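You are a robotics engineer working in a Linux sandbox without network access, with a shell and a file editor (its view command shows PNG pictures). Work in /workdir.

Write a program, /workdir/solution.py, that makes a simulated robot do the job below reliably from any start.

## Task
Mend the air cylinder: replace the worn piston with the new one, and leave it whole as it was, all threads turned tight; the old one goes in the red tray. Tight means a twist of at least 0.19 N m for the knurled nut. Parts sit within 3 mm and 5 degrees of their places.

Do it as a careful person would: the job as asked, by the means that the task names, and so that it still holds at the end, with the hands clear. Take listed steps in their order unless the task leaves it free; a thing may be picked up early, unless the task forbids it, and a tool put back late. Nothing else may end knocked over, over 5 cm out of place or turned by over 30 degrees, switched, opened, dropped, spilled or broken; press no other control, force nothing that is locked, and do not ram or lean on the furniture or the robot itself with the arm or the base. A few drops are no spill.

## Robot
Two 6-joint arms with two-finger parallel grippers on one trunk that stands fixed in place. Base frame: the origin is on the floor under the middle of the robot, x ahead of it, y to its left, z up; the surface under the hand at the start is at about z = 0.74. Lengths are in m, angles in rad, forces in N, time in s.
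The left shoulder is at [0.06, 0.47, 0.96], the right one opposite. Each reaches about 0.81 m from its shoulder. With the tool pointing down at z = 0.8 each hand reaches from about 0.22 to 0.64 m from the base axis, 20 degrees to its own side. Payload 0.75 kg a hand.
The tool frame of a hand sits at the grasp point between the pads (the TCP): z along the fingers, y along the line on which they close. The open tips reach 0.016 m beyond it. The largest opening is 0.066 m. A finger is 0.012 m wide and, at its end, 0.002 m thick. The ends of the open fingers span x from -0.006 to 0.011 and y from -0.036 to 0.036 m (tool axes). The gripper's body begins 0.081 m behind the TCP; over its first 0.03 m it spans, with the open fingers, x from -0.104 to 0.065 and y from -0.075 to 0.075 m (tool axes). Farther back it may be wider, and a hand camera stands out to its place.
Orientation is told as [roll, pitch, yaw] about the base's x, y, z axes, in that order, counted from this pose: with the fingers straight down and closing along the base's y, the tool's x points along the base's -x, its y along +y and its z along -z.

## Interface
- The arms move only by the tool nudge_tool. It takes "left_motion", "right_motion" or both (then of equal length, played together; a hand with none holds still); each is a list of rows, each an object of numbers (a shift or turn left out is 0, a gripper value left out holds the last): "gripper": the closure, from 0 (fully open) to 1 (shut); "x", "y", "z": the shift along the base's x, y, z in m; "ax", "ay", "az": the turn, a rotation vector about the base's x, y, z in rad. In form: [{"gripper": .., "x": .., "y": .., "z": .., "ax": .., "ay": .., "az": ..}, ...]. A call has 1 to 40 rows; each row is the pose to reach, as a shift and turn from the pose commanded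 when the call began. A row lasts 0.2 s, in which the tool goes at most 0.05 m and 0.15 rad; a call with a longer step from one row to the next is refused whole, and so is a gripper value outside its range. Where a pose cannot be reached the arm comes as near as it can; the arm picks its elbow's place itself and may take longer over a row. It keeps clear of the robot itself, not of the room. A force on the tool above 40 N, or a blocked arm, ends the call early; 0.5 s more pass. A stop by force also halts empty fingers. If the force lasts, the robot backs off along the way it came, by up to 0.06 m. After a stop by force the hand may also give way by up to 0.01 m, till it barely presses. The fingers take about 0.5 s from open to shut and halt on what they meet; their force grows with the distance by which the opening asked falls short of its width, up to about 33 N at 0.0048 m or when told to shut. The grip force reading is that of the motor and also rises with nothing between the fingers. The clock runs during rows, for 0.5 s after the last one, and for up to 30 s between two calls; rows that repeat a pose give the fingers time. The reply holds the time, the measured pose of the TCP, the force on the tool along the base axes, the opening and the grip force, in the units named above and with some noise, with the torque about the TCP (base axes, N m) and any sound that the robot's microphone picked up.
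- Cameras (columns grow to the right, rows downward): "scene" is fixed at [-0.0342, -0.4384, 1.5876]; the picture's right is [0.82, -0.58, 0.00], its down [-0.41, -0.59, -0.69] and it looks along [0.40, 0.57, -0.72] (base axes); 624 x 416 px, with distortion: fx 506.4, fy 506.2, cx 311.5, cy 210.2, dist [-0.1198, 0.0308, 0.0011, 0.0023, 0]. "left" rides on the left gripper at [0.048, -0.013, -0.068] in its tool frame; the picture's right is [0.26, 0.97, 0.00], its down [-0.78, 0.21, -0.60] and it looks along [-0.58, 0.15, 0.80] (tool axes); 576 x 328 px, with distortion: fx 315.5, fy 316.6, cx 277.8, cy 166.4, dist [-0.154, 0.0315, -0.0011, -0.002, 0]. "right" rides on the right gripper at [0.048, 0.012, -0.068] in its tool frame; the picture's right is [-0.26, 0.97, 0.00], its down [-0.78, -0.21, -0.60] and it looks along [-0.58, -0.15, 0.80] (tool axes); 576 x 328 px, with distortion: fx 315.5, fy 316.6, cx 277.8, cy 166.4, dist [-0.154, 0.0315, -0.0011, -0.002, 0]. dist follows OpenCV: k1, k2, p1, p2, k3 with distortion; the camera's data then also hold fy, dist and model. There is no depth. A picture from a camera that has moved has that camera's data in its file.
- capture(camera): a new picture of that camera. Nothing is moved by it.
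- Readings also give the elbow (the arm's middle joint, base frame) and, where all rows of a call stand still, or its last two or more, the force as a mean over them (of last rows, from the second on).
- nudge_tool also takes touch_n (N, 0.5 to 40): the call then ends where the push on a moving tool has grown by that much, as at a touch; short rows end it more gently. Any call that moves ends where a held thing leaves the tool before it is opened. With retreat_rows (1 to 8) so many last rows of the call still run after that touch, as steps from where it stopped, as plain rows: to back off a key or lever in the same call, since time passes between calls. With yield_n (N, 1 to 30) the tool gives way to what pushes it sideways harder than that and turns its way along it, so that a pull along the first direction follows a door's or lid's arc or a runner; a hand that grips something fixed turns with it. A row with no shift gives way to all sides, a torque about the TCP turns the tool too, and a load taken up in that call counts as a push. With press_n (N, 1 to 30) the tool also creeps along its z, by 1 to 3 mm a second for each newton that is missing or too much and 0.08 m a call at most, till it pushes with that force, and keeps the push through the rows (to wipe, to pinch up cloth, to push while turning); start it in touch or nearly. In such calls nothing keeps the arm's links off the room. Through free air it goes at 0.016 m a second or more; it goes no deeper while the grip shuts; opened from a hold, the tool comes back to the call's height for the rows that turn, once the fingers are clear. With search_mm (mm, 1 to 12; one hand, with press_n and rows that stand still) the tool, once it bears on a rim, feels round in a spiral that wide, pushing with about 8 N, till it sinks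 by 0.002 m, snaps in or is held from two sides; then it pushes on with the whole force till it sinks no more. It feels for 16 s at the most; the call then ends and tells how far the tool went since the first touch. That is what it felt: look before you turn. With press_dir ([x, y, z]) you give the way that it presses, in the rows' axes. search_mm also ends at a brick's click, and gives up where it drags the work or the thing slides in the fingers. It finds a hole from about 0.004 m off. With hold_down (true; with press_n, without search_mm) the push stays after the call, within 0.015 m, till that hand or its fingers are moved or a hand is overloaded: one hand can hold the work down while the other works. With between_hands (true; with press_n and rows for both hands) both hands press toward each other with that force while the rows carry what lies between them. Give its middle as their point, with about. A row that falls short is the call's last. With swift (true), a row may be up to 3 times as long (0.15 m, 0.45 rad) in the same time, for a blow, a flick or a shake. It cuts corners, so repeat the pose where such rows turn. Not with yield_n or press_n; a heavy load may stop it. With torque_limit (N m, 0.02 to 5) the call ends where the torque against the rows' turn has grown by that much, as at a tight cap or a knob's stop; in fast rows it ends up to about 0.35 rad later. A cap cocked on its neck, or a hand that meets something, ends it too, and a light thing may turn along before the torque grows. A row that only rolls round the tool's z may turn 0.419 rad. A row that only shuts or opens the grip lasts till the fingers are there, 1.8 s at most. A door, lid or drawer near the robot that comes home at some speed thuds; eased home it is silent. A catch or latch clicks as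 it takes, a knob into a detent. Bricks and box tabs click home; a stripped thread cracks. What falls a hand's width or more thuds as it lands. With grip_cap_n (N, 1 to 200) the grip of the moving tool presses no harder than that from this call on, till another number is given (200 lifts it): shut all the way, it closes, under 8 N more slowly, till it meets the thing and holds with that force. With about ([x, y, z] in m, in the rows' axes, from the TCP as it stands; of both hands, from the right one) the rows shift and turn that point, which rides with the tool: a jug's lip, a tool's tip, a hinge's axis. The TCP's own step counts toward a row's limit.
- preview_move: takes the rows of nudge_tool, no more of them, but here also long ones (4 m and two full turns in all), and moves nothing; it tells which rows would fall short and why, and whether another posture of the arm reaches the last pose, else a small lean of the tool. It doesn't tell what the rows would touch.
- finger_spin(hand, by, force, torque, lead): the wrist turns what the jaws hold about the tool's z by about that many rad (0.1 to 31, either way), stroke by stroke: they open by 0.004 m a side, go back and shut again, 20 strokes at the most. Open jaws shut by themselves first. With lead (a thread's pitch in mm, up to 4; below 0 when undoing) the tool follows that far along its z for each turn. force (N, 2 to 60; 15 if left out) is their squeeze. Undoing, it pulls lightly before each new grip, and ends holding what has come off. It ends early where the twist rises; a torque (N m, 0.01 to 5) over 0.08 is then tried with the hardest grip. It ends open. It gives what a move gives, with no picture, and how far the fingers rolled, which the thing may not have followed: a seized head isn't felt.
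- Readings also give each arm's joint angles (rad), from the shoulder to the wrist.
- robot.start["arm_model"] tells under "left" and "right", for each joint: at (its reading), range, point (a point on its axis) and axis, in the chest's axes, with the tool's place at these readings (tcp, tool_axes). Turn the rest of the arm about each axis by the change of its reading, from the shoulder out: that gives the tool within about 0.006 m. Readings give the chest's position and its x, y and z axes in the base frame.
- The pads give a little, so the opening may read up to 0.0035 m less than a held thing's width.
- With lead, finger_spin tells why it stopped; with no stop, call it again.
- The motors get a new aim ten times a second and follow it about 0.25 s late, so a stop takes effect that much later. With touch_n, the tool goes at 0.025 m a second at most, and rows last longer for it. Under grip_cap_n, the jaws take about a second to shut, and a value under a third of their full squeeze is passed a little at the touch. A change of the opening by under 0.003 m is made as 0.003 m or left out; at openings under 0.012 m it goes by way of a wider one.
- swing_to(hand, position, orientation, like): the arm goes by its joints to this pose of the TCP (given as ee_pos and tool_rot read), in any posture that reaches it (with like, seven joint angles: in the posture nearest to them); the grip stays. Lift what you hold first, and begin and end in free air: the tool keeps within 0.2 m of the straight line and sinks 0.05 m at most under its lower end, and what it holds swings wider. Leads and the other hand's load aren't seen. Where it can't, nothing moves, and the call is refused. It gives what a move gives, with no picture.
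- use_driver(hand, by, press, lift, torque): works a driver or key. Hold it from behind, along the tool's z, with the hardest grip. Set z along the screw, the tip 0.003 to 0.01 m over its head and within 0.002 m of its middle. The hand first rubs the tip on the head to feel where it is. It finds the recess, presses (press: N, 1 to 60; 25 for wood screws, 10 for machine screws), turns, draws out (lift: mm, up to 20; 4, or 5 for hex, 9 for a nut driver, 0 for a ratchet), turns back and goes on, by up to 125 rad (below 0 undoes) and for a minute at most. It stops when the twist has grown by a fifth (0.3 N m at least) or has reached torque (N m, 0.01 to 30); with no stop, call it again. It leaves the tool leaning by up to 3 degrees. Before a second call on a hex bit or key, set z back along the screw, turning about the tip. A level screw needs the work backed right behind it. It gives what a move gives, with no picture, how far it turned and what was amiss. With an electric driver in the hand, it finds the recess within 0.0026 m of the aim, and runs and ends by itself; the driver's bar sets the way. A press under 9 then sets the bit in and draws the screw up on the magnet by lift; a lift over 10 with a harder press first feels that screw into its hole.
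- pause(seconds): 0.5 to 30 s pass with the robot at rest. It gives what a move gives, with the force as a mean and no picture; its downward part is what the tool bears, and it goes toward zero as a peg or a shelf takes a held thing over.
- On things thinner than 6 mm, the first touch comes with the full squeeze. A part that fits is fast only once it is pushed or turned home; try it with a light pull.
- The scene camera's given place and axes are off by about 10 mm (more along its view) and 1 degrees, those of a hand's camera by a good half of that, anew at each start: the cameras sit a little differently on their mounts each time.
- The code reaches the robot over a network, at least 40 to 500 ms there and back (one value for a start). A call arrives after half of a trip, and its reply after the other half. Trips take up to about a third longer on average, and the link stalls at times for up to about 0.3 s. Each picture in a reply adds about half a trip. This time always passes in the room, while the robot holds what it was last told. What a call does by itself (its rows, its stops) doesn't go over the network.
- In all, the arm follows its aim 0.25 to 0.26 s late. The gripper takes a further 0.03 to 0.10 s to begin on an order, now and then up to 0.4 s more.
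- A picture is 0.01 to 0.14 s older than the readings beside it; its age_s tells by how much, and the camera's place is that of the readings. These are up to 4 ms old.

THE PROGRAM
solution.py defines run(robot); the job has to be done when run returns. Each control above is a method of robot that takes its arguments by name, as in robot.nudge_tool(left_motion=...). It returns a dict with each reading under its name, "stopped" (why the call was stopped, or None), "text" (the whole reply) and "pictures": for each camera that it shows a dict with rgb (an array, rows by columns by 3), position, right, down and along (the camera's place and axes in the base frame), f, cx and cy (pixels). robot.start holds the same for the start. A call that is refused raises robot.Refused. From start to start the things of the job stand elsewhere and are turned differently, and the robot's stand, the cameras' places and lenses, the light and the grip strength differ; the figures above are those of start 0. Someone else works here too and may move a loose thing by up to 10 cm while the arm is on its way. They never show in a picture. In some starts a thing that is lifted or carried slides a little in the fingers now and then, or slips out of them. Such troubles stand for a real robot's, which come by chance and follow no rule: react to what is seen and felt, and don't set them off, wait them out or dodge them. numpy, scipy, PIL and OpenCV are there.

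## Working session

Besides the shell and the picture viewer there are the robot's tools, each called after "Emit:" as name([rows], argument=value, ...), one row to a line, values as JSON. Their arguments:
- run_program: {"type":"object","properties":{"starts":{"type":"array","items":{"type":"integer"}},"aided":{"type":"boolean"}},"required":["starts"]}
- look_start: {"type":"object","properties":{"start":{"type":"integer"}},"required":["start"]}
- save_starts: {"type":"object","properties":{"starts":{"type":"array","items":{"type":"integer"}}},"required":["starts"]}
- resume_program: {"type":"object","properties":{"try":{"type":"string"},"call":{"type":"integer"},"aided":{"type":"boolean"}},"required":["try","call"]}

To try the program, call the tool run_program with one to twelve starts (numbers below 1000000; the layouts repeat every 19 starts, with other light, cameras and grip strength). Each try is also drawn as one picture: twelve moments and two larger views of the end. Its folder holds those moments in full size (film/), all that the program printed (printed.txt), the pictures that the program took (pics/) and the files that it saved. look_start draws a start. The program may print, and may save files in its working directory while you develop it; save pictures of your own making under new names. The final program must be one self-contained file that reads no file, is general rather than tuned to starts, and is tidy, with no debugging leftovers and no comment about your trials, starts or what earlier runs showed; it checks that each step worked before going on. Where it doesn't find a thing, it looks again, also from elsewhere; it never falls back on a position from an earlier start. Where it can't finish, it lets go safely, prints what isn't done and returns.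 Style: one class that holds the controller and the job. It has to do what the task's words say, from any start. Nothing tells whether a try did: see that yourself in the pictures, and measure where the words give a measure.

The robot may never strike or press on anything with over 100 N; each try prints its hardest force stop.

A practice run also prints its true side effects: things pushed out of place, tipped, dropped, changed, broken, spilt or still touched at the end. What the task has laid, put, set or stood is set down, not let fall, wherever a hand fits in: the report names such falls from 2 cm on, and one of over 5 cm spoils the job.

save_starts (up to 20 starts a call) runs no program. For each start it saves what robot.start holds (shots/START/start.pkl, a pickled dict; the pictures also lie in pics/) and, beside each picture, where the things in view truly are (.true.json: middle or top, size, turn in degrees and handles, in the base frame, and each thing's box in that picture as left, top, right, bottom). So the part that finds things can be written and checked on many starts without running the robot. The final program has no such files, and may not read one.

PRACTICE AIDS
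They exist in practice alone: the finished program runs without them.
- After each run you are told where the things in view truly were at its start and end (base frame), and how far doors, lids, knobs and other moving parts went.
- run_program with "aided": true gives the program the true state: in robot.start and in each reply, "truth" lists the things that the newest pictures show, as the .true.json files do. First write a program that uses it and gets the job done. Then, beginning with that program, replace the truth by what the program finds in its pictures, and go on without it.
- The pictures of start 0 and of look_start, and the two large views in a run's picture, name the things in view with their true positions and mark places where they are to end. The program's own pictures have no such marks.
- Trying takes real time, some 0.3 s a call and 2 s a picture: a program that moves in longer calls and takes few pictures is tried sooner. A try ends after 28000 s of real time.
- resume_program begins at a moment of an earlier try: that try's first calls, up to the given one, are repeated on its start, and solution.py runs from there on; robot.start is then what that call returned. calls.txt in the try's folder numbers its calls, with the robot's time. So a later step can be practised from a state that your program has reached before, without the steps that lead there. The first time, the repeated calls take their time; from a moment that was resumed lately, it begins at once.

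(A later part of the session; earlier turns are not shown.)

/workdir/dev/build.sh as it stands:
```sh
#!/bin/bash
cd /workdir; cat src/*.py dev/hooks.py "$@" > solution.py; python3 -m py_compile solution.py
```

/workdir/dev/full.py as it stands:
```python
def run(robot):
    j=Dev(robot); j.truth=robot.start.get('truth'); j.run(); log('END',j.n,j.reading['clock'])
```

```bash
cd /workdir; sed -n 331,660p src/e_job.py
```

```text
        arm, best = self.arms[hand], (np.inf, None, None)
        things = self.obstacles(arm.part)
        for place, swing in product(self.free_places(arm.part, near), SWINGS):
            yaw, cost = self.outward(hand, place[:3, 3]) + swing, apart(place, near) + 0.02 * abs(swing)
            if cost < best[0]:
                with suppress(RuntimeError):
                    poses = [self.placing(hand, place, yaw)]
                    rest = poses[0] @ arm.grip
                    error = abs(wrap(tilt_of(rest), np.pi / 2))
                    if not is_upright(rest):
                        poses.append(tool_pose(place[:3, 3] + TIP * UP, bearing(-rest[:3, 2]), arm.part.leans[1]))
                    cost += error + 5 * max(self.stretch(hand, poses[-1]) - STRETCH, 0)
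                    if error < 0.45 and cost < best[0]:
                        cost += 20 * sum(crowding(arm.part, pose, things) for pose in poses)
                        if cost < best[0] and self.can_reach(hand, poses[0]):
                            best = (cost, place, yaw)
        if best[1] is None:
            raise RuntimeError("there is no free place for the %s" % arm.part.name)
        self.set_down(hand, *best[1:])

    def let_go(self, hand):
        """Lower the held part onto whatever is under it, and release it."""
        arm = self.arms[hand]
        with suppress(RuntimeError):
            drop = heights_of(arm.part).min() - TABLE
            for _ in range(int(drop / 0.008) + 2):
                goal = raised(self.true_pose(hand), -0.008)
                self.move(hand, goal, speed=0.04)
                if self.true_pose(hand)[2, 3] > goal[2, 3] + 0.006:
                    break
        if arm.part:
            self.release(hand)

    def recover(self):
        """After a mishap, stand whatever the hands still hold on the bench and draw them off."""
        for hand, arm in self.arms.items():
            if arm.part:
                with suppress(RuntimeError):
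                    over = self.cylinder[2, 3] + arm.part.seat[2, 3] + arm.part.draw - arm.part.pose[2, 3]
                    self.rise(hand, max(over, 0.01) if apart(arm.part.pose, self.cylinder) < 0.09 else 0.02, 0.04)
                    self.measure_grip(hand)
                    self.put_aside(hand, arm.part.pose)
            with suppress(RuntimeError):
                if arm.part:
                    self.let_go(hand)
                elif not arm.parked:
                    self.anchor(hand)
                    self.set_opening(hand, max(self.opening(hand) + 0.008, STROKE_OPENING))
                    self.rise(hand, 0.05)

    def persist(self, attempt, aim):
        """Repeat an attempt, recovering from mishaps, till it tells that it has succeeded."""
        trouble = "it did not work to " + aim
        for _ in range(TRIES):
            try:
                if attempt():
                    return
            except RuntimeError as mishap:
                trouble = mishap
                self.recover()
        raise RuntimeError(trouble)

    def bring(self, part, plan, arrived, put_home=None):
        """Take a part to where it belongs, as often as it takes for it to be seen there."""
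        def attempt():
            there = is_sound(part) and arrived()
            trip = self.locate(part, self.trip_to_look if there else plan)
            if is_sound(part) and arrived():
                return True
            if not there:
                self.pick(trip.hand, part, trip.lean)
                if trip.home and abs(slant(self.arms[trip.hand].grip) - trip.lean) < 0.3:
                    put_home(trip.hand, part)
                else:
                    self.put_aside(trip.hand, part.pose if trip.home else trip.place)
            return False

        self.persist(attempt, "move the " + part.name)

    def align(self, hand, height):
        """Hold the part upright this far above its seat, after a fresh look at both."""
        part = self.arms[hand].part
        self.sight_cylinder(self.measure_grip(hand))
        if tilt_of(self.carrying(hand, raised(self.cylinder @ part.seat, height)) @ self.arms[hand].grip) > 0.1:
            raise RuntimeError("the %s has tilted in the fingers" % part.name)
        self.move(hand, self.carrying(hand, raised(self.cylinder @ part.seat, height)), speed=0.04)

    def pass_rim(self, hand, rim, depth, wiggle):
        """Lower the held part past a rim that it may catch on, this far above its seat; feel round if it does."""
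        part = self.arms[hand].part
        target = raised(self.cylinder @ part.seat, rim - depth)
        for attempt in range(3):
            if attempt:
                self.move(hand, self.carrying(hand, raised(target, depth + 0.008)), speed=0.04)
                self.align(hand, rim + 0.004)
            self.move(hand, self.carrying(hand, target), speed=0.02)
            for size in (0.0, 0.5 * wiggle, wiggle):
                if size:
                    circle_round = [target @ frame(size * heading(angle), turn(12 * size * np.sin(1.5 * angle) * UP))
                                    for angle in np.linspace(0, 4 * np.pi, 25)]
                    self.follow(hand, [self.carrying(hand, pose) for pose in circle_round + [target]])
                if part.pose[2, 3] < target[2, 3] + depth - 0.0035:
                    return
        raise RuntimeError("the %s does not go in" % part.name)

    # ------------------------------------------------------------------------------ the nuts

    def nut_height(self, nut):
        return float(np.clip(nut.pose[2, 3] - self.cylinder[2, 3], 0, THREAD))

    def embrace(self, hand, nut):
        """Centre the open fingers on a nut that sits on its stud, leaving the wrist wound as it is."""
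        nut.pose = raised(self.cylinder @ nut.seat, self.nut_height(nut))
        lean = self.lean_at(hand, nut, nut.pose, True)
        goal = gripping(nut, tool_pose(UP, self.outward(hand, nut.pose[:3, 3]), lean)[:3, :3], aside=0.0)
        goal = raised(goal, max(0.005 + 0.008 * lean - self.nut_height(nut), 0))
        goal = goal @ frame(axes=turn((self.arms[hand].angles[5] - self.solve(hand, goal)[5]) * UP))
        for _ in range(3):
            miss = self.true_pose(hand)[:3, 3] - goal[:3, 3]
            if norm(miss[:2]) < 0.002 and abs(miss[2]) < 0.0028:
                return
            self.move(hand, goal, speed=0.04)

    def stroke(self, hand, nut, start, end, push=0.0, **options):
        """Wind the wrist back to start above a nut, where the piston rod is not in the way, then grip and roll to end."""
        self.rise(hand, 0.014, opening=STROKE_OPENING)
        if not self.roll(hand, start):
            raise RuntimeError("the %s wrist was held up" % hand)
        self.embrace(hand, nut)
        self.roll(hand, end, opening=0.0, rise=0.6 * LEAD * (start - end) - push, **options)
        if not self.holds(hand, nut):
            raise RuntimeError("the fingers came off a nut")
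        nut.pose = raised(nut.pose, LEAD * (start - self.arms[hand].angles[5]))

    def unscrew(self, hand, nut):
        """Turn a nut till a light pull lifts it; it ends gripped."""
        for _ in range(12):
            self.stroke(hand, nut, SWEEP, -SWEEP)
            if self.nut_height(nut) > THREAD - 0.0003:
                before = self.true_pose(hand)
                self.rise(hand, 0.015, 0.04)
                lifted = self.true_pose(hand)[2, 3] - before[2, 3]
                if lifted > 0.0065 and self.reading[hand + "_ft_force"][2] > -10:
                    nut.pose = raised(self.cylinder @ nut.seat, THREAD + lifted)
                    return
                self.move(hand, before, speed=0.04)
        raise RuntimeError("a nut does not come off")

    def run_on(self, hand, nut):
        """Set the held nut on its stud and run it down to just above the head."""
        arm, seat = self.arms[hand], self.cylinder @ nut.seat
        self.travel(hand, self.carrying(hand, raised(seat, STUD_TOP + 0.018)))
        self.align(hand, STUD_TOP + 0.006)
        self.pass_rim(hand, STUD_TOP, STUD_TOP - THREAD + 0.001, 0.002)
        arm.part, nut.pose = None, raised(seat, THREAD)
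        for count in range(8):
            half = min((self.nut_height(nut) - 0.0005) / LEAD / 2, SWEEP)
            if half > 0.3:
                self.stroke(hand, nut, -half, half, push=0.004 * (count == 0), torque_limit=0.2)
        self.rise(hand, 0.05, opening=STROKE_OPENING)

    def twist(self, hand):
        """The twist that the wrist exerts, from its motor and from how far it lags behind its command."""
        arm = self.arms[hand]
        return ((arm.command[5] - arm.sag[5] - arm.angles[5]) * STIFFNESS[5] + self.reading[hand + "_ft_torque"][2]) / 2

    def tighten(self, nut, twist):
        """Turn a nut till it resists with this twist, or till the grip slips at one that is enough; notes how far it gave."""
        self.fit(nut, self.run_on)
        hand = self.trip_to_look(nut).hand
        arm, nut.gave = self.arms[hand], 0.0
        for _ in range(8):
            self.stroke(hand, nut, -1.0, -1.0)
            felt = [0.0]
            while arm.command[5] < 1.0:
                step = 0.08 if felt[-1] > 0.08 or nut.gave < 0.2 else 0.2
                self.roll(hand, arm.command[5] + step)
                nut.gave += step
                felt.append(self.twist(hand))
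                if felt[-1] >= twist or (max(felt) > ENOUGH and np.argmax(felt) < len(felt) - 3):
                    self.roll(hand, arm.angles[5])
                    self.rise(hand, 0.05, opening=STROKE_OPENING)
                    return True
        raise RuntimeError("a nut does not get tight")

    # ------------------------------------------------------------------------------ the job

    def survey(self):
        for hand in HANDS:
            self.anchor(hand)
            for _ in range(3):
                if self.calibrate_camera(hand):
                    break
                self.roll(hand, self.arms[hand].angles[5] + 0.4, opening=FULL_OPENING)
            self.park(hand)
        self.find_cylinder()
        for hand in HANDS:
            self.park(hand)
        views = self.overview()
        for view in views:
            fit = fit_standing(view, self.cylinder_shapes(), [self.cylinder], 30, [0.02, 0.02, 0.012, 0.015, 0.015, 0.03])
            if fit.score > 0.55 and fit.count > 200:
                self.corrections[view.camera] = self.cylinder @ inverse(fit.place)
                view.pose = self.corrections[view.camera] @ view.pose
                self.note_bench(view)
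        self.find_tray(views)
        for view in chain(views, self.sweep(self.cylinder[:3, 3], 0.2)):
            self.new.pose = self.scan(view, self.new, fallen=False)
            if self.new.pose is not None:
                break
        else:
            raise RuntimeError("the new piston is not to be found")
        for part, plan in ((self.worn, self.trip_home), (self.new, self.trip_home), (self.head, self.trip_aside)):
            with suppress(RuntimeError):
                self.reserved.append((part.shapes, plan(part).place))

    def on_bench(self, part):
        return heights_of(part).min() < TABLE + 0.008

    def take_off(self, part):
        self.bring(part, self.trip_aside, lambda: self.on_bench(part))

    def remove_nuts(self):
        left = list(self.nuts)
        while left:
            left.sort(key=lambda nut: self.arms[self.trip_to_look(nut).hand].parked)
            self.take_off(left.pop(0))

    def remove_head(self):
        self.take_off(self.head)
        self.reserved = []

    def in_tray(self):
        if not self.on_bench(self.worn):
            return False
        self.find_tray(self.overview())
        return (np.abs(apply(inverse(self.tray), self.worn.pose[:3, 3])[:2]) < TRAY_SIZE[:2] / 2 - 0.03).all()

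    def lay_in_tray(self, hand, part):
        for _ in range(4):
            tray = self.tray
            self.travel(hand, self.carrying(hand, raised(tray, TRAY_SIZE[2] + 0.03)))
            self.find_tray([self.measure_grip(hand)] + self.overview())
            if apart(tray, self.tray) < 0.012:
                break
        if tilt_of(self.carrying(hand, self.tray) @ self.arms[hand].grip) > 0.2:
            raise RuntimeError("the tray is out of the %s arm's reach" % hand)
        self.set_down(hand, self.home(part), self.outward(hand, self.tray[:3, 3]))

    def remove_piston(self):
        self.bring(self.worn, self.trip_home, self.in_tray, self.lay_in_tray)

    def lower_piston(self, hand, part):
        seat, rim = self.cylinder @ part.seat, MOUTH_TOP - BORE_FLOOR
        self.travel(hand, self.carrying(hand, raised(seat, part.draw)))
        self.align(hand, rim + 0.014)
        self.align(hand, rim + 0.006)
        self.pass_rim(hand, rim, 0.012, 0.005)
        self.pass_rim(hand, 0.008, 0.011, 0.003)
        self.release(hand)

    def lower_head(self, hand, part):
        self.travel(hand, self.carrying(hand, raised(self.cylinder, part.draw + 0.005)))
        self.align(hand, ROD_TOP - part.foot + 0.006)
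        self.pass_rim(hand, ROD_TOP - part.foot, 0.012, 0.004)
        self.align(hand, STUD_TOP - part.foot + 0.006)
        self.pass_rim(hand, STUD_TOP - part.foot, 0.01, 0.004)
        self.pass_rim(hand, 0.007, 0.01, 0.002)
        self.release(hand)

    def fit(self, part, place):
        self.bring(part, self.trip_home, lambda: self.height_on_seat(part) < 0.003, place)

    def fit_piston(self):
        self.fit(self.new, self.lower_piston)

    def fit_head(self):
        self.fit(self.head, self.lower_head)
        self.head.seated = True

    def fit_nuts(self):
        for nut in self.nuts:
            self.fit(nut, self.run_on)

    def tighten_nuts(self):
        """Crosswise: all snug, then round after round till none gives any more."""
        for twist in (SNUG, TIGHT, TIGHT, TIGHT):
            for nut in self.nuts:
                self.persist(lambda: self.tighten(nut, twist), "tighten a nut")
            if twist == TIGHT and max(nut.gave for nut in self.nuts[:3]) < 0.35:
                return

    def steps(self):
        return [("finding the parts", self.survey), ("taking off the nuts", self.remove_nuts),
                ("lifting off the head", self.remove_head), ("putting the worn piston in the tray", self.remove_piston),
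                ("fitting the new piston", self.fit_piston), ("fitting the head", self.fit_head),
                ("running on the nuts", self.fit_nuts), ("tightening the nuts", self.tighten_nuts)]

    def run(self):
        steps = self.steps()
        try:
            while steps:
                steps[0][1]()
                steps.pop(0)
            print("The cylinder is mended.")
        except RuntimeError as trouble:
            print("Stopped because %s. Not done: %s." % (trouble, ", ".join(name for name, _ in steps)))
            self.recover()
        for hand in HANDS:
            with suppress(RuntimeError):
                self.park(hand)


def run(robot):
    CylinderRepair(robot).run()
```

```bash
cd /workdir; cp -r src dev/src_v3; dev/build.sh dev/full.py
```

```text
(no output)
```

Emit:
run_program(starts=[0,1,2,3,4,7,10,11,13,15,17,18], aided=true)

```text
start 0: the program ran to its end; ended at 1072 s after 427 calls; force stops 0; side effects: none; picture: runs/027_start0/film.png
truly, at the start (base frame, m): new piston middle [0.231, 0.255, 0.802], turned -117.0 degrees; cylinder head middle [0.326, -0.01, 0.839], turned -90.0 degrees; knurled nut middle [0.288, 0.028, 0.846], turned -90.0 degrees; knurled nut middle [0.364, 0.028, 0.846], turned -90.0 degrees; knurled nut middle [0.288, -0.048, 0.846], turned -90.0 degrees; knurled nut middle [0.364, -0.048, 0.846], turned -90.0 degrees; worn piston middle [0.326, -0.01, 0.832], turned -90.0 degrees; red tray top [0.376, 0.187, 0.744], turned -95.0 degrees; red tray middle [0.376, 0.187, 0.755], turned -95.0 degrees; cylinder leaflet middle [0.635, -0.053, 0.873], turned -79.0 degrees; black plug middle [0.412, 0.365, 0.746], turned -90.0 degrees; black lead middle [0.288, 0.39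, 0.743]; black plug middle [0.412, 0.415, 0.746], turned -90.0 degrees; black plug middle [0.412, 0.465, 0.746], turned -90.0 degrees; black lead middle [0.288, 0.49, 0.743]; black plug middle [0.412, 0.515, 0.746], turned -90.0 degrees
truly, at the end (base frame, m): new piston middle [0.231, 0.255, 0.802], turned -117.0 degrees; cylinder head middle [0.311, -0.163, 0.757], turned -99.0 degrees; knurled nut middle [0.288, -0.264, 0.749], turned -120.0 degrees; knurled nut middle [0.418, -0.226, 0.749], turned -125.0 degrees; knurled nut middle [0.42, -0.138, 0.749], turned -118.0 degrees; knurled nut middle [0.368, -0.256, 0.749], turned -125.0 degrees; worn piston middle [0.38, 0.184, 0.806], turned -71.0 degrees; red tray top [0.376, 0.187, 0.744], turned -95.0 degrees; black lead middle [0.288, 0.39, 0.743]; black lead middle [0.288, 0.49, 0.743]; black plug middle [0.412, 0.415, 0.746], turned -90.0 degrees; black plug middle [0.412, 0.465, 0.746], turned -90.0 degrees; black plug middle [0.412, 0.365, 0.746], turned -90.0 degrees; black plug middle [0.412, 0.515, 0.746], turned -90.0 degrees; black plug middle [0.412, 0.564, 0.746], turned -90.0 degrees; red tray middle [0.376, 0.187, 0.755], turned -95.0 degrees
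solution.py:566: RuntimeWarning: invalid value encountered in divide
  return np.median(colours[:, 2] / colours[:, 0]) / np.median(bench[:, 2] / bench[:, 0])
Stopped because a pose is out of the left arm's reach. Not done: fitting the new piston, fitting the head, running on the nuts, tightening the nuts.

start 1: the program ran to its end; ended at 1117 s after 441 calls; force stops 0; side effects: none; picture: runs/027_start1/film.png
truly, at the start (base frame, m): new piston middle [0.387, 0.104, 0.802], turned -128.0 degrees; cylinder head middle [0.476, -0.11, 0.839], turned -90.0 degrees; knurled nut middle [0.438, -0.072, 0.846], turned -90.0 degrees; knurled nut middle [0.514, -0.072, 0.846], turned -90.0 degrees; knurled nut middle [0.438, -0.148, 0.846], turned -90.0 degrees; knurled nut middle [0.514, -0.148, 0.846], turned -90.0 degrees; worn piston middle [0.476, -0.11, 0.832], turned -90.0 degrees; red tray top [0.547, 0.096, 0.744], turned -96.0 degrees; black lead middle [0.438, 0.29, 0.743]; red tray middle [0.547, 0.096, 0.755], turned -96.0 degrees
truly, at the end (base frame, m): new piston middle [0.353, -0.01, 0.802], turned -138.0 degrees; cylinder head middle [0.48, -0.26, 0.757], turned -105.0 degrees; knurled nut middle [0.37, -0.209, 0.749], turned -39.0 degrees; knurled nut middle [0.332, -0.088, 0.749], turned -81.0 degrees; knurled nut middle [0.331, -0.158, 0.749], turned -83.0 degrees; knurled nut middle [0.378, -0.269, 0.749], turned -100.0 degrees; worn piston middle [0.551, 0.092, 0.806], turned -56.0 degrees; red tray top [0.548, 0.095, 0.744], turned -96.0 degrees; black lead middle [0.438, 0.39, 0.743]; black lead middle [0.438, 0.29, 0.743]; black plug middle [0.562, 0.415, 0.746], turned -90.0 degrees; black plug middle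 [0.562, 0.464, 0.746], turned -90.0 degrees; black plug middle [0.562, 0.365, 0.746], turned -90.0 degrees; black plug middle [0.562, 0.315, 0.746], turned -90.0 degrees; black plug middle [0.562, 0.265, 0.746], turned -90.0 degrees
solution.py:566: RuntimeWarning: invalid value encountered in divide
  return np.median(colours[:, 2] / colours[:, 0]) / np.median(bench[:, 2] / bench[:, 0])
Stopped because the robot refused a call: row 1 steps farther than a row can; nothing moved. Not done: fitting the new piston, fitting the head, running on the nuts, tightening the nuts.

start 2: the program ran to its end; ended at 956 s after 393 calls; force stops 0; side effects: none; picture: runs/027_start2/film.png
truly, at the start (base frame, m): new piston middle [0.51, -0.178, 0.802], turned -157.0 degrees; cylinder head middle [0.376, -0.16, 0.839], turned -90.0 degrees; knurled nut middle [0.338, -0.122, 0.846], turned -90.0 degrees; knurled nut middle [0.414, -0.122, 0.846], turned -90.0 degrees; knurled nut middle [0.338, -0.198, 0.846], turned -90.0 degrees; knurled nut middle [0.414, -0.198, 0.846], turned -90.0 degrees; worn piston middle [0.376, -0.16, 0.832], turned -90.0 degrees; red tray top [0.381, 0.081, 0.744], turned -87.0 degrees; red tray middle [0.381, 0.081, 0.755], turned -87.0 degrees; black plug middle [0.462, 0.215, 0.746], turned -90.0 degrees; black lead middle [0.338, 0.24, 0.743]; black plug middle [0.462, 0.265, 0.746], turned -90.0 degrees; black plug middle [0.462, 0.315, 0.746], turned -90.0 degrees; black lead middle [0.338, 0.34, 0.743]; cylinder leaflet middle [0.725, -0.109, 0.873], turned -90.0 degrees; black plug middle [0.462, 0.365, 0.746], turned -90.0 degrees
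truly, at the end (base frame, m): new piston middle [0.569, -0.189, 0.802], turned -156.0 degrees; cylinder head middle [0.333, -0.314, 0.757], turned -104.0 degrees; knurled nut middle [0.43, -0.348, 0.749], turned -140.0 degrees; knurled nut middle [0.31, -0.025, 0.749], turned -49.0 degrees; knurled nut middle [0.452, -0.289, 0.749], turned -116.0 degrees; knurled nut middle [0.26, -0.392, 0.749], turned -111.0 degrees; worn piston middle [0.375, 0.096, 0.806], turned -74.0 degrees; red tray top [0.381, 0.081, 0.744], turned -87.0 degrees; black lead middle [0.338, 0.34, 0.743]; black plug middle [0.462, 0.414, 0.746], turned -90.0 degrees; black plug middle [0.462, 0.365, 0.746], turned -90.0 degrees; black plug middle [0.462, 0.315, 0.746], turned -90.0 degrees; black lead middle [0.338, 0.24, 0.743]; black plug middle [0.462, 0.265, 0.746], turned -90.0 degrees; black plug middle [0.462, 0.215, 0.746], turned -90.0 degrees; yellow plug middle [0.462, 0.664, 0.746], turned -90.0 degrees
solution.py:566: RuntimeWarning: invalid value encountered in divide
  return np.median(colours[:, 2] / colours[:, 0]) / np.median(bench[:, 2] / bench[:, 0])
Stopped because a pose is out of the left arm's reach. Not done: fitting the new piston, fitting the head, running on the nuts, tightening the nuts.

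start 3: the program ran to its end; ended at 1212 s after 527 calls; force stops 0; side effects: none; picture: runs/027_start3/film.png
truly, at the start (base frame, m): new piston middle [0.333, 0.22, 0.802], turned 21.0 degrees; cylinder head middle [0.426, -0.01, 0.839], turned -90.0 degrees; knurled nut middle [0.388, 0.028, 0.846], turned -90.0 degrees; knurled nut middle [0.464, 0.028, 0.846], turned -90.0 degrees; knurled nut middle [0.388, -0.048, 0.846], turned -90.0 degrees; knurled nut middle [0.464, -0.048, 0.846], turned -90.0 degrees; worn piston middle [0.426, -0.01, 0.832], turned -90.0 degrees; red tray top [0.52, 0.146, 0.744], turned 75.0 degrees; red tray middle [0.52, 0.146, 0.755], turned 75.0 degrees; black lead middle [0.388, 0.39, 0.743]; black plug middle [0.512, 0.365, 0.746], turned -90.0 degrees; black plug middle [0.512, 0.415, 0.746], turned -90.0 degrees; black lead middle [0.388, 0.49, 0.743]
truly, at the end (base frame, m): new piston middle [0.426, -0.01, 0.832], turned 10.0 degrees; cylinder head middle [0.426, -0.01, 0.839], turned -89.0 degrees; knurled nut middle [0.388, 0.028, 0.847], turned -47.0 degrees; knurled nut middle [0.464, 0.028, 0.847], turned -79.0 degrees; knurled nut middle [0.388, -0.048, 0.847], turned -42.0 degrees; knurled nut middle [0.289, -0.01, 0.749], turned -53.0 degrees; worn piston middle [0.524, 0.144, 0.806], turned -73.0 degrees; red tray top [0.52, 0.146, 0.744], turned 75.0 degrees; black lead middle [0.388, 0.39, 0.743]; black plug middle [0.512, 0.365, 0.746], turned -90.0 degrees
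Stopped because a pose is out of the right arm's reach. Not done: running on the nuts, tightening the nuts.

start 4: the program ran to its end; ended at 1399 s after 441 calls; force stops 0; side effects: none; picture: runs/027_start4/film.png
truly, at the start (base frame, m): new piston middle [0.347, 0.23, 0.802], turned 67.0 degrees; cylinder head middle [0.426, 0.04, 0.839], turned -90.0 degrees; knurled nut middle [0.388, 0.078, 0.846], turned -90.0 degrees; knurled nut middle [0.464, 0.078, 0.846], turned -90.0 degrees; knurled nut middle [0.388, 0.002, 0.846], turned -90.0 degrees; knurled nut middle [0.464, 0.002, 0.846], turned -90.0 degrees; worn piston middle [0.426, 0.04, 0.832], turned -90.0 degrees; red tray top [0.505, 0.247, 0.744], turned -102.0 degrees; red tray middle [0.505, 0.247, 0.755], turned -102.0 degrees; black lead middle [0.388, 0.44, 0.743]; black plug middle [0.512, 0.415, 0.746], turned -90.0 degrees; black plug middle [0.512, 0.465, 0.746], turned -90.0 degrees; black lead middle [0.388, 0.54, 0.743]; black plug middle [0.512, 0.515, 0.746], turned -90.0 degrees; black plug middle [0.512, 0.565, 0.746], turned -90.0 degrees; cylinder leaflet middle [0.75, 0.124, 0.873], turned -104.0 degrees
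truly, at the end (base frame, m): new piston middle [0.347, 0.23, 0.802], turned 67.0 degrees; cylinder head middle [0.325, -0.119, 0.757], turned -107.0 degrees; knurled nut middle [0.311, 0.15, 0.749], turned -153.0 degrees; knurled nut middle [0.283, 0.03, 0.749], turned -107.0 degrees; knurled nut middle [0.293, 0.09, 0.749], turned -100.0 degrees; knurled nut middle [0.415, -0.105, 0.749], turned -148.0 degrees; worn piston middle [0.504, 0.245, 0.806], turned -68.0 degrees; red tray top [0.505, 0.247, 0.744], turned -102.0 degrees; black lead middle [0.388, 0.44, 0.743]; black lead middle [0.388, 0.54, 0.743]; black plug middle [0.512, 0.465, 0.746], turned -90.0 degrees; black plug middle [0.512, 0.415, 0.746], turned -90.0 degrees; black plug middle [0.512, 0.515, 0.746], turned -90.0 degrees; black plug middle [0.512, 0.565, 0.746], turned -90.0 degrees; black plug middle [0.512, 0.614, 0.746], turned -90.0 degrees; red tray middle [0.505, 0.247, 0.755], turned -102.0 degrees
solution.py:566: RuntimeWarning: invalid value encountered in divide
  return np.median(colours[:, 2] / colours[:, 0]) / np.median(bench[:, 2] / bench[:, 0])
Stopped because a pose is out of the left arm's reach. Not done: fitting the new piston, fitting the head, running on the nuts, tightening the nuts.

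start 7: the program ran to its end; ended at 2394 s after 730 calls; force stops 0; side effects: none; picture: runs/027_start7/film.png
truly, at the start (base frame, m): new piston middle [0.336, 0.238, 0.802], turned 59.0 degrees; cylinder head middle [0.426, 0.04, 0.839], turned -90.0 degrees; knurled nut middle [0.388, 0.078, 0.846], turned -90.0 degrees; knurled nut middle [0.464, 0.078, 0.846], turned -90.0 degrees; knurled nut middle [0.388, 0.002, 0.846], turned -90.0 degrees; knurled nut middle [0.464, 0.002, 0.846], turned -90.0 degrees; worn piston middle [0.426, 0.04, 0.832], turned -90.0 degrees; red tray top [0.542, 0.246, 0.744], turned -58.0 degrees; black lead middle [0.388, 0.44, 0.743]; black plug middle [0.512, 0.415, 0.746], turned -90.0 degrees; red tray middle [0.542, 0.246, 0.755], turned -58.0 degrees; black plug middle [0.512, 0.465, 0.746], turned -90.0 degrees; black lead middle [0.388, 0.54, 0.743]; black plug middle [0.512, 0.515, 0.746], turned -90.0 degrees
truly, at the end (base frame, m): new piston middle [0.336, 0.238, 0.802], turned 59.0 degrees; cylinder head middle [0.323, -0.117, 0.757], turned -106.0 degrees; knurled nut middle [0.413, 0.198, 0.749], turned -80.0 degrees; knurled nut middle [0.282, 0.036, 0.749], turned -109.0 degrees; knurled nut middle [0.286, 0.095, 0.749], turned -128.0 degrees; knurled nut middle [0.299, -0.015, 0.749], turned -103.0 degrees; worn piston middle [0.542, 0.246, 0.806], turned -65.0 degrees; red tray top [0.542, 0.246, 0.744], turned -58.0 degrees; black lead middle [0.388, 0.44, 0.743]; black lead middle [0.388, 0.54, 0.743]; black plug middle [0.512, 0.415, 0.746], turned -90.0 degrees; black plug middle [0.512, 0.465, 0.746], turned -90.0 degrees; black plug middle [0.512, 0.515, 0.746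], turned -90.0 degrees; black plug middle [0.512, 0.565, 0.746], turned -90.0 degrees; black plug middle [0.512, 0.614, 0.746], turned -90.0 degrees; red tray middle [0.542, 0.246, 0.755], turned -58.0 degrees
solution.py:566: RuntimeWarning: invalid value encountered in divide
  return np.median(colours[:, 2] / colours[:, 0]) / np.median(bench[:, 2] / bench[:, 0])
Stopped because the new piston is not to be found. Not done: fitting the new piston, fitting the head, running on the nuts, tightening the nuts.

start 10: the program ran to its end; ended at 867 s after 377 calls; force stops 0; side effects: none; picture: runs/027_start10/film.png
truly, at the start (base frame, m): new piston middle [0.323, 0.053, 0.802], turned 16.0 degrees; cylinder head middle [0.426, -0.11, 0.839], turned -90.0 degrees; knurled nut middle [0.388, -0.072, 0.846], turned -90.0 degrees; knurled nut middle [0.464, -0.072, 0.846], turned -90.0 degrees; knurled nut middle [0.388, -0.148, 0.846], turned -90.0 degrees; knurled nut middle [0.464, -0.148, 0.846], turned -90.0 degrees; worn piston middle [0.426, -0.11, 0.832], turned -90.0 degrees; red tray top [0.496, 0.083, 0.744], turned -69.0 degrees; red tray middle [0.496, 0.083, 0.755], turned -69.0 degrees; black lead middle [0.388, 0.29, 0.743]; black plug middle [0.512, 0.265, 0.746], turned -90.0 degrees; black lead middle [0.388, 0.39, 0.743]
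truly, at the end (base frame, m): new piston middle [0.323, 0.053, 0.802], turned 16.0 degrees; cylinder head middle [0.426, -0.11, 0.839], turned -90.0 degrees; knurled nut middle [0.259, -0.016, 0.748], turned 18.0 degrees; knurled nut middle [0.288, -0.168, 0.749], turned -24.0 degrees; knurled nut middle [0.289, -0.109, 0.752], turned -18.0 degrees; knurled nut middle [0.464, -0.148, 0.846], turned -90.0 degrees; worn piston middle [0.426, -0.11, 0.832], turned -90.0 degrees; red tray top [0.496, 0.083, 0.744], turned -69.0 degrees; black lead middle [0.388, 0.39, 0.743]; black lead middle [0.388, 0.29, 0.743]; black plug middle [0.512, 0.464, 0.746], turned -90.0 degrees; black plug middle [0.512, 0.415, 0.746], turned -90.0 degrees; black plug middle [0.512, 0.365, 0.746], turned -90.0 degrees; black plug middle [0.512, 0.315, 0.746], turned -90.0 degrees; black plug middle [0.512, 0.265, 0.746], turned -90.0 degrees
Stopped because the fingers missed the nut. Not done: taking off the nuts, lifting off the head, putting the worn piston in the tray, fitting the new piston, fitting the head, running on the nuts, tightening the nuts.

start 11: the program ran to its end; ended at 1004 s after 430 calls; force stops 1, the hardest at 40 N; side effects: none; picture: runs/027_start11/film.png
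truly, at the start (base frame, m): new piston middle [0.393, 0.075, 0.802], turned -86.0 degrees; cylinder head middle [0.476, -0.16, 0.839], turned -90.0 degrees; knurled nut middle [0.438, -0.122, 0.846], turned -90.0 degrees; knurled nut middle [0.514, -0.122, 0.846], turned -90.0 degrees; knurled nut middle [0.438, -0.198, 0.846], turned -90.0 degrees; knurled nut middle [0.514, -0.198, 0.846], turned -90.0 degrees; worn piston middle [0.476, -0.16, 0.832], turned -90.0 degrees; red tray top [0.564, -0.002, 0.744], turned -109.0 degrees; black lead middle [0.438, 0.24, 0.743]; red tray middle [0.564, -0.002, 0.755], turned -109.0 degrees; black plug middle [0.562, 0.215, 0.746], turned -90.0 degrees; black plug middle [0.562, 0.265, 0.746], turned -90.0 degrees; black lead middle [0.438, 0.34, 0.743]; black plug middle [0.562, 0.315, 0.746], turned -90.0 degrees
truly, at the end (base frame, m): new piston middle [0.394, 0.073, 0.802], turned -90.0 degrees; cylinder head middle [0.41, -0.311, 0.757], turned -102.0 degrees; knurled nut middle [0.422, -0.021, 0.749], turned -115.0 degrees; knurled nut middle [0.331, -0.118, 0.749], turned -80.0 degrees; knurled nut middle [0.339, -0.21, 0.749], turned -33.0 degrees; knurled nut middle [0.5, -0.302, 0.749], turned -110.0 degrees; worn piston middle [0.582, 0.011, 0.806], turned -86.0 degrees; red tray top [0.569, 0.003, 0.744], turned -109.0 degrees; black lead middle [0.438, 0.34, 0.743]; black lead middle [0.438, 0.24, 0.743]; black plug middle [0.562, 0.414, 0.746], turned -90.0 degrees; black plug middle [0.562, 0.365, 0.746], turned -90.0 degrees; black plug middle [0.562, 0.315, 0.746], turned -90.0 degrees; black plug middle [0.562, 0.265, 0.746], turned -90.0 degrees
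solution.py:566: RuntimeWarning: invalid value encountered in divide
  return np.median(colours[:, 2] / colours[:, 0]) / np.median(bench[:, 2] / bench[:, 0])
Stopped because the robot refused a call: row 1 steps farther than a row can; nothing moved. Not done: fitting the new piston, fitting the head, running on the nuts, tightening the nuts.

start 13: the program ran to its end; ended at 3647 s after 887 calls; force stops 0; side effects: none; picture: runs/027_start13/film.png
truly, at the start (base frame, m): new piston middle [0.336, 0.075, 0.802], turned 49.0 degrees; cylinder head middle [0.426, -0.11, 0.839], turned -90.0 degrees; knurled nut middle [0.388, -0.072, 0.846], turned -90.0 degrees; knurled nut middle [0.464, -0.072, 0.846], turned -90.0 degrees; knurled nut middle [0.388, -0.148, 0.846], turned -90.0 degrees; knurled nut middle [0.464, -0.148, 0.846], turned -90.0 degrees; worn piston middle [0.426, -0.11, 0.832], turned -90.0 degrees; red tray top [0.504, 0.082, 0.744], turned -96.0 degrees; red tray middle [0.504, 0.082, 0.755], turned -96.0 degrees; black lead middle [0.388, 0.29, 0.743]; black plug middle [0.512, 0.265, 0.746], turned -90.0 degrees; black lead middle [0.388, 0.39, 0.743]
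truly, at the end (base frame, m): new piston middle [0.336, 0.075, 0.802], turned 49.0 degrees; cylinder head middle [0.399, -0.26, 0.757], turned -103.0 degrees; knurled nut middle [0.29, -0.251, 0.749], turned -122.0 degrees; knurled nut middle [0.308, -0.191, 0.749], turned -60.0 degrees; knurled nut middle [0.287, -0.121, 0.749], turned -58.0 degrees; knurled nut middle [0.489, -0.248, 0.749], turned -108.0 degrees; worn piston middle [0.504, 0.08, 0.806], turned -84.0 degrees; red tray top [0.504, 0.082, 0.744], turned -96.0 degrees; black lead middle [0.388, 0.29, 0.743]; black plug middle [0.512, 0.265, 0.746], turned -90.0 degrees
solution.py:566: RuntimeWarning: invalid value encountered in divide
  return np.median(colours[:, 2] / colours[:, 0]) / np.median(bench[:, 2] / bench[:, 0])
Stopped because the new piston is not to be found. Not done: fitting the new piston, fitting the head, running on the nuts, tightening the nuts.

start 15: the program ran to its end; ended at 797 s after 293 calls; force stops 0; side effects: none; picture: runs/027_start15/film.png
truly, at the start (base frame, m): new piston middle [0.361, 0.038, 0.802], turned 178.0 degrees; cylinder head middle [0.426, -0.11, 0.839], turned -90.0 degrees; knurled nut middle [0.388, -0.072, 0.846], turned -90.0 degrees; knurled nut middle [0.464, -0.072, 0.846], turned -90.0 degrees; knurled nut middle [0.388, -0.148, 0.846], turned -90.0 degrees; knurled nut middle [0.464, -0.148, 0.846], turned -90.0 degrees; worn piston middle [0.426, -0.11, 0.832], turned -90.0 degrees; red tray top [0.511, 0.06, 0.744], turned -101.0 degrees; red tray middle [0.511, 0.06, 0.755], turned -101.0 degrees; black lead middle [0.388, 0.29, 0.743]; black plug middle [0.512, 0.265, 0.746], turned -90.0 degrees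; black lead middle [0.388, 0.39, 0.743]; cylinder leaflet middle [0.74, -0.007, 0.873], turned -93.0 degrees
truly, at the end (base frame, m): new piston middle [0.361, 0.038, 0.802], turned 178.0 degrees; cylinder head middle [0.426, -0.11, 0.839], turned -90.0 degrees; knurled nut middle [0.388, -0.072, 0.846], turned -90.0 degrees; knurled nut middle [0.263, -0.054, 0.748], turned 92.0 degrees; knurled nut middle [0.307, -0.186, 0.749], turned -114.0 degrees; knurled nut middle [0.464, -0.148, 0.846], turned -90.0 degrees; worn piston middle [0.426, -0.11, 0.832], turned -90.0 degrees; red tray top [0.511, 0.06, 0.744], turned -101.0 degrees; black lead middle [0.388, 0.39, 0.743]; black lead middle [0.388, 0.29, 0.743]; black plug middle [0.512, 0.415, 0.746], turned -90.0 degrees; black plug middle [0.512, 0.365, 0.746], turned -90.0 degrees; black plug middle [0.512, 0.315, 0.746], turned -90.0 degrees; black plug middle [0.512, 0.265, 0.746], turned -90.0 degrees
Stopped because a pose is out of the right arm's reach. Not done: taking off the nuts, lifting off the head, putting the worn piston in the tray, fitting the new piston, fitting the head, running on the nuts, tightening the nuts.

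start 17: the program ran to its end; ended at 1486 s after 511 calls; force stops 2, the hardest at 54 N; side effects: none; picture: runs/027_start17/film.png
truly, at the start (base frame, m): new piston middle [0.509, -0.154, 0.802], turned 157.0 degrees; cylinder head middle [0.376, -0.06, 0.839], turned -90.0 degrees; knurled nut middle [0.338, -0.022, 0.846], turned -90.0 degrees; knurled nut middle [0.414, -0.022, 0.846], turned -90.0 degrees; knurled nut middle [0.338, -0.098, 0.846], turned -90.0 degrees; knurled nut middle [0.414, -0.098, 0.846], turned -90.0 degrees; worn piston middle [0.376, -0.06, 0.832], turned -90.0 degrees; red tray top [0.373, 0.178, 0.744], turned -58.0 degrees; red tray middle [0.373, 0.178, 0.755], turned -58.0 degrees; black lead middle [0.338, 0.34, 0.743]; black plug middle [0.462, 0.315, 0.746], turned -90.0 degrees
truly, at the end (base frame, m): new piston middle [0.509, -0.154, 0.802], turned 157.0 degrees; cylinder head middle [0.333, -0.21, 0.757], turned -99.0 degrees; knurled nut middle [0.311, -0.311, 0.749], turned -126.0 degrees; knurled nut middle [0.261, -0.28, 0.749], turned -102.0 degrees; knurled nut middle [0.262, -0.139, 0.749], turned 66.0 degrees; knurled nut middle [0.441, -0.23, 0.749], turned -133.0 degrees; worn piston middle [0.374, 0.18, 0.806], turned -56.0 degrees; red tray top [0.373, 0.178, 0.744], turned -58.0 degrees; black lead middle [0.338, 0.44, 0.743]; black lead middle [0.338, 0.34, 0.743]; black plug middle [0.462, 0.365, 0.746], turned -90.0 degrees; black plug middle [0.462, 0.315, 0.746], turned -90.0 degrees; red tray middle [0.373, 0.178, 0.755], turned -58.0 degrees
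solution.py:566: RuntimeWarning: invalid value encountered in divide
  return np.median(colours[:, 2] / colours[:, 0]) / np.median(bench[:, 2] / bench[:, 0])
Stopped because the robot refused a call: row 1 steps farther than a row can; nothing moved. Not done: fitting the new piston, fitting the head, running on the nuts, tightening the nuts.

start 18: the program ran to its end; ended at 3835 s after 999 calls; force stops 2, the hardest at 57 N; side effects: none; picture: runs/027_start18/film.png
truly, at the start (base frame, m): new piston middle [0.573, -0.095, 0.802], turned 171.0 degrees; cylinder head middle [0.426, -0.06, 0.839], turned -90.0 degrees; knurled nut middle [0.388, -0.022, 0.846], turned -90.0 degrees; knurled nut middle [0.464, -0.022, 0.846], turned -90.0 degrees; knurled nut middle [0.388, -0.098, 0.846], turned -90.0 degrees; knurled nut middle [0.464, -0.098, 0.846], turned -90.0 degrees; worn piston middle [0.426, -0.06, 0.832], turned -90.0 degrees; red tray top [0.529, 0.162, 0.744], turned -92.0 degrees; red tray middle [0.529, 0.162, 0.755], turned -92.0 degrees; black lead middle [0.388, 0.34, 0.743]; black plug middle [0.512, 0.315, 0.746], turned -90.0 degrees; black plug middle [0.512, 0.365, 0.746], turned -90.0 degrees; black lead middle [0.388, 0.44, 0.743]
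truly, at the end (base frame, m): new piston middle [0.315, -0.093, 0.802], turned -168.0 degrees; cylinder head middle [0.397, -0.209, 0.757], turned -100.0 degrees; knurled nut middle [0.477, -0.25, 0.749], turned -128.0 degrees; knurled nut middle [0.286, -0.17, 0.749], turned -82.0 degrees; knurled nut middle [0.487, -0.2, 0.749], turned -103.0 degrees; knurled nut middle [0.287, -0.24, 0.749], turned -89.0 degrees; worn piston middle [0.53, 0.167, 0.806], turned -48.0 degrees; red tray top [0.529, 0.162, 0.744], turned -92.0 degrees; black lead middle [0.388, 0.34, 0.743]; black plug middle [0.512, 0.365, 0.746], turned -90.0 degrees; black plug middle [0.512, 0.315, 0.746], turned -90.0 degrees
solution.py:566: RuntimeWarning: invalid value encountered in divide
  return np.median(colours[:, 2] / colours[:, 0]) / np.median(bench[:, 2] / bench[:, 0])
Stopped because the new piston is not to be found. Not done: fitting the new piston, fitting the head, running on the nuts, tightening the nuts.
```

```bash
cd /workdir; for s in 0 1 2 3 4 7; do echo "--- $s"; grep '^==\|^!!' runs/027_start$s/dev.log | cut -c1-220 | head -30; done
```

```text
--- 0
== #0 t=0.0 finding the parts cpu 1
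== #47 t=99.3 taking off the nuts cpu 25
== #236 t=579.5 lifting off the head cpu 46
== #255 t=614.6 putting the worn piston in the tray cpu 48
== #285 t=663.0 fitting the new piston cpu 50
!! RECOVER the new piston is not to be found | persist attempt locate locate
!! RECOVER the new piston is not to be found | persist attempt locate locate
!! RECOVER a pose is out of the left arm's reach | persist attempt locate locate travel cross move follow follow solve
!! RECOVER a pose is out of the left arm's reach | persist attempt locate locate travel cross move follow follow solve
!! RECOVER a pose is out of the left arm's reach | persist attempt locate locate travel cross move follow follow solve
!! RECOVER a pose is out of the left arm's reach | persist attempt locate locate travel cross move follow follow solve
!! RECOVER a pose is out of the left arm's reach | persist attempt locate locate travel cross move follow follow solve
!! RECOVER a pose is out of the left arm's reach | persist attempt locate locate travel cross move follow follow solve
!! RECOVER a pose is out of the left arm's reach | persist attempt locate locate travel cross move follow follow solve
!! RECOVER a pose is out of the left arm's reach | persist attempt locate locate travel cross move follow follow solve
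!! RECOVER a pose is out of the left arm's reach | persist attempt locate locate travel cross move follow follow solve
!! RECOVER a pose is out of the left arm's reach | persist attempt locate locate travel cross move follow follow solve
!! RECOVER a pose is out of the left arm's reach | run g fit_piston fit bring persist
--- 1
== #0 t=0.0 finding the parts cpu 1
== #47 t=103.6 taking off the nuts cpu 26
== #246 t=611.1 lifting off the head cpu 47
== #265 t=648.5 putting the worn piston in the tray cpu 50
== #317 t=736.7 fitting the new piston cpu 56
!! #370 t=900.8 nudge_tool | right hand out of reach, approached as far as the arm can: row 6 (row 6: the arm would meet the robot's body; short by 0.024 m and 0.0 rad)
!! REFUSED nudge_tool the robot refused a call: row 1 steps farther than a row can; nothing moved
!! RECOVER the robot refused a call: row 1 steps farther than a row can; nothing moved | persist attempt locate locate <genexpr> sweep travel cross rise rise move follow follow send call call
!! #376 t=921.7 nudge_tool | right hand out of reach, approached as far as the arm can: row 4 (row 4: the arm would meet the robot's body; short by 0.006 m and 0.0 rad)
!! REFUSED nudge_tool the robot refused a call: row 1 steps farther than a row can; nothing moved
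!! RECOVER the robot refused a call: row 1 steps farther than a row can; nothing moved | persist attempt locate locate <genexpr> sweep travel cross rise rise move follow follow send call call
!! #382 t=941.0 nudge_tool | right hand out of reach, approached as far as the arm can: row 4 (row 4: the arm would meet the robot's body; short by 0.005 m and 0.0 rad)
!! REFUSED nudge_tool the robot refused a call: row 1 steps farther than a row can; nothing moved
!! RECOVER the robot refused a call: row 1 steps farther than a row can; nothing moved | persist attempt locate locate <genexpr> sweep travel cross rise rise move follow follow send call call
!! #388 t=959.4 nudge_tool | right hand out of reach, approached as far as the arm can: row 4 (row 4: the arm would meet the robot's body; short by 0.009 m and 0.0 rad)
!! REFUSED nudge_tool the robot refused a call: row 1 steps farther than a row can; nothing moved
!! RECOVER the robot refused a call: row 1 steps farther than a row can; nothing moved | persist attempt locate locate <genexpr> sweep travel cross rise rise move follow follow send call call
!! #394 t=979.3 nudge_tool | right hand out of reach, approached as far as the arm can: row 4 (row 4: the arm would meet the robot's body; short by 0.007 m and 0.0 rad)
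!! REFUSED nudge_tool the robot refused a call: row 1 steps farther than a row can; nothing moved
!! RECOVER the robot refused a call: row 1 steps farther than a row can; nothing moved | persist attempt locate locate <genexpr> sweep travel cross rise rise move follow follow send call call
!! #400 t=998.4 nudge_tool | right hand out of reach, approached as far as the arm can: row 4 (row 4: the arm would meet the robot's body; short by 0.007 m and 0.0 rad)
!! REFUSED nudge_tool the robot refused a call: row 1 steps farther than a row can; nothing moved
!! RECOVER the robot refused a call: row 1 steps farther than a row can; nothing moved | persist attempt locate locate <genexpr> sweep travel cross rise rise move follow follow send call call
!! #406 t=1016.9 nudge_tool | right hand out of reach, approached as far as the arm can: row 4 (row 4: the arm would meet the robot's body; short by 0.01 m and 0.0 rad)
!! REFUSED nudge_tool the robot refused a call: row 1 steps farther than a row can; nothing moved
!! RECOVER the robot refused a call: row 1 steps farther than a row can; nothing moved | persist attempt locate locate <genexpr> sweep travel cross rise rise move follow follow send call call
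!! #412 t=1025.1 nudge_tool | right hand out of reach, approached as far as the arm can: row 4 (row 4: the arm would meet the robot's body; short by 0.011 m and 0.0 rad)
!! REFUSED nudge_tool the robot refused a call: row 1 steps farther than a row can; nothing moved
!! RECOVER the robot refused a call: row 1 steps farther than a row can; nothing moved | persist attempt locate locate <genexpr> sweep travel cross rise rise move follow follow send call call
!! #418 t=1044.5 nudge_tool | right hand out of reach, approached as far as the arm can: row 4 (row 4: the arm would meet the robot's body; short by 0.009 m and 0.0 rad)
--- 2
== #0 t=0.0 finding the parts cpu 1
== #50 t=131.9 taking off the nuts cpu 56
== #238 t=587.8 lifting off the head cpu 71
== #257 t=622.6 putting the worn piston in the tray cpu 73
== #291 t=680.3 fitting the new piston cpu 76
!! RECOVER the new piston is not to be found | persist attempt locate locate
!! RECOVER a pose is out of the left arm's reach | persist attempt locate locate travel cross move follow follow solve
!! RECOVER a pose is out of the left arm's reach | persist attempt locate locate travel cross move follow follow solve
!! RECOVER a pose is out of the left arm's reach | persist attempt locate locate travel cross move follow follow solve
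!! RECOVER a pose is out of the left arm's reach | persist attempt locate locate travel cross move follow follow solve
!! RECOVER a pose is out of the left arm's reach | persist attempt locate locate travel cross move follow follow solve
!! RECOVER a pose is out of the left arm's reach | persist attempt locate locate travel cross move follow follow solve
!! RECOVER a pose is out of the left arm's reach | persist attempt locate locate travel cross move follow follow solve
!! RECOVER a pose is out of the left arm's reach | persist attempt locate locate travel cross move follow follow solve
!! RECOVER a pose is out of the left arm's reach | persist attempt locate locate travel cross move follow follow solve
!! RECOVER a pose is out of the left arm's reach | persist attempt locate locate travel cross move follow follow solve
!! RECOVER a pose is out of the left arm's reach | persist attempt locate locate travel cross move follow follow solve
!! RECOVER a pose is out of the left arm's reach | run g fit_piston fit bring persist
--- 3
== #0 t=0.0 finding the parts cpu 1
== #47 t=98.9 taking off the nuts cpu 26
== #276 t=659.4 lifting off the head cpu 56
== #299 t=707.1 putting the worn piston in the tray cpu 59
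== #329 t=755.3 fitting the new piston cpu 62
== #355 t=812.6 fitting the head cpu 65
== #378 t=860.0 running on the nuts cpu 68
!! RECOVER a pose is out of the right arm's reach | persist attempt locate locate travel cross solve
!! RECOVER a pose is out of the right arm's reach | persist attempt locate locate travel cross solve
!! RECOVER a pose is out of the right arm's reach | persist attempt locate locate travel cross solve
!! RECOVER a pose is out of the right arm's reach | persist attempt locate locate travel cross solve
!! RECOVER a pose is out of the right arm's reach | persist attempt locate locate travel cross solve
!! RECOVER a pose is out of the right arm's reach | persist attempt locate locate travel cross solve
!! RECOVER a pose is out of the right arm's reach | persist attempt locate locate travel cross solve
!! RECOVER a pose is out of the right arm's reach | persist attempt locate locate travel cross solve
!! RECOVER a pose is out of the right arm's reach | persist attempt locate locate travel cross solve
!! RECOVER a pose is out of the right arm's reach | persist attempt locate locate travel cross solve
!! RECOVER a pose is out of the right arm's reach | persist attempt locate locate travel cross solve
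!! RECOVER a pose is out of the right arm's reach | persist attempt locate locate travel cross solve
!! RECOVER a pose is out of the right arm's reach | run g fit_nuts fit bring persist
--- 4
== #0 t=0.0 finding the parts cpu 1
== #47 t=115.4 taking off the nuts cpu 26
== #251 t=688.2 lifting off the head cpu 48
!! REFUSED nudge_tool the robot refused a call: row 13 steps farther than a row can; nothing moved
!! RECOVER the robot refused a call: row 13 steps farther than a row can; nothing moved | persist attempt put_aside set_down set_down travel cross move follow follow send call call
== #289 t=777.4 putting the worn piston in the tray cpu 53
== #319 t=836.1 fitting the new piston cpu 55
!! RECOVER a pose is out of the left arm's reach | persist attempt locate locate travel cross move follow follow solve
!! RECOVER a pose is out of the left arm's reach | persist attempt locate locate travel cross move follow follow solve
!! RECOVER a pose is out of the left arm's reach | persist attempt locate locate <genexpr> sweep travel cross move follow follow solve
!! RECOVER a pose is out of the left arm's reach | persist attempt locate locate <genexpr> sweep travel cross move follow follow solve
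!! RECOVER a pose is out of the left arm's reach | persist attempt locate locate <genexpr> sweep travel cross move follow follow solve
!! RECOVER a pose is out of the left arm's reach | persist attempt locate locate <genexpr> sweep travel cross move follow follow solve
!! RECOVER a pose is out of the left arm's reach | persist attempt locate locate <genexpr> sweep travel cross move follow follow solve
!! RECOVER a pose is out of the left arm's reach | persist attempt locate locate <genexpr> sweep travel cross move follow follow solve
!! RECOVER a pose is out of the left arm's reach | persist attempt locate locate <genexpr> sweep travel cross move follow follow solve
!! RECOVER a pose is out of the left arm's reach | persist attempt locate locate <genexpr> sweep travel cross move follow follow solve
!! RECOVER a pose is out of the left arm's reach | persist attempt locate locate <genexpr> sweep travel cross move follow follow solve
!! RECOVER a pose is out of the left arm's reach | persist attempt locate locate <genexpr> sweep travel cross move follow follow solve
!! RECOVER a pose is out of the left arm's reach | run g fit_piston fit bring persist
--- 7
== #0 t=0.0 finding the parts cpu 1
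== #50 t=143.1 taking off the nuts cpu 57
== #251 t=686.7 lifting off the head cpu 77
== #279 t=760.9 putting the worn piston in the tray cpu 81
== #309 t=817.0 fitting the new piston cpu 84
!! RECOVER the new piston is not to be found | persist attempt locate locate
!! RECOVER the new piston is not to be found | persist attempt locate locate
!! RECOVER the new piston is not to be found | persist attempt locate locate
!! RECOVER the new piston is not to be found | persist attempt locate locate
!! RECOVER the new piston is not to be found | persist attempt locate locate
!! RECOVER the new piston is not to be found | persist attempt locate locate
!! RECOVER the new piston is not to be found | persist attempt locate locate
!! RECOVER the new piston is not to be found | persist attempt locate locate
!! RECOVER the new piston is not to be found | persist attempt locate locate
!! RECOVER the new piston is not to be found | persist attempt locate locate
!! RECOVER the new piston is not to be found | persist attempt locate locate
!! RECOVER the new piston is not to be found | persist attempt locate locate
!! RECOVER the new piston is not to be found | run g fit_piston fit bring persist
```

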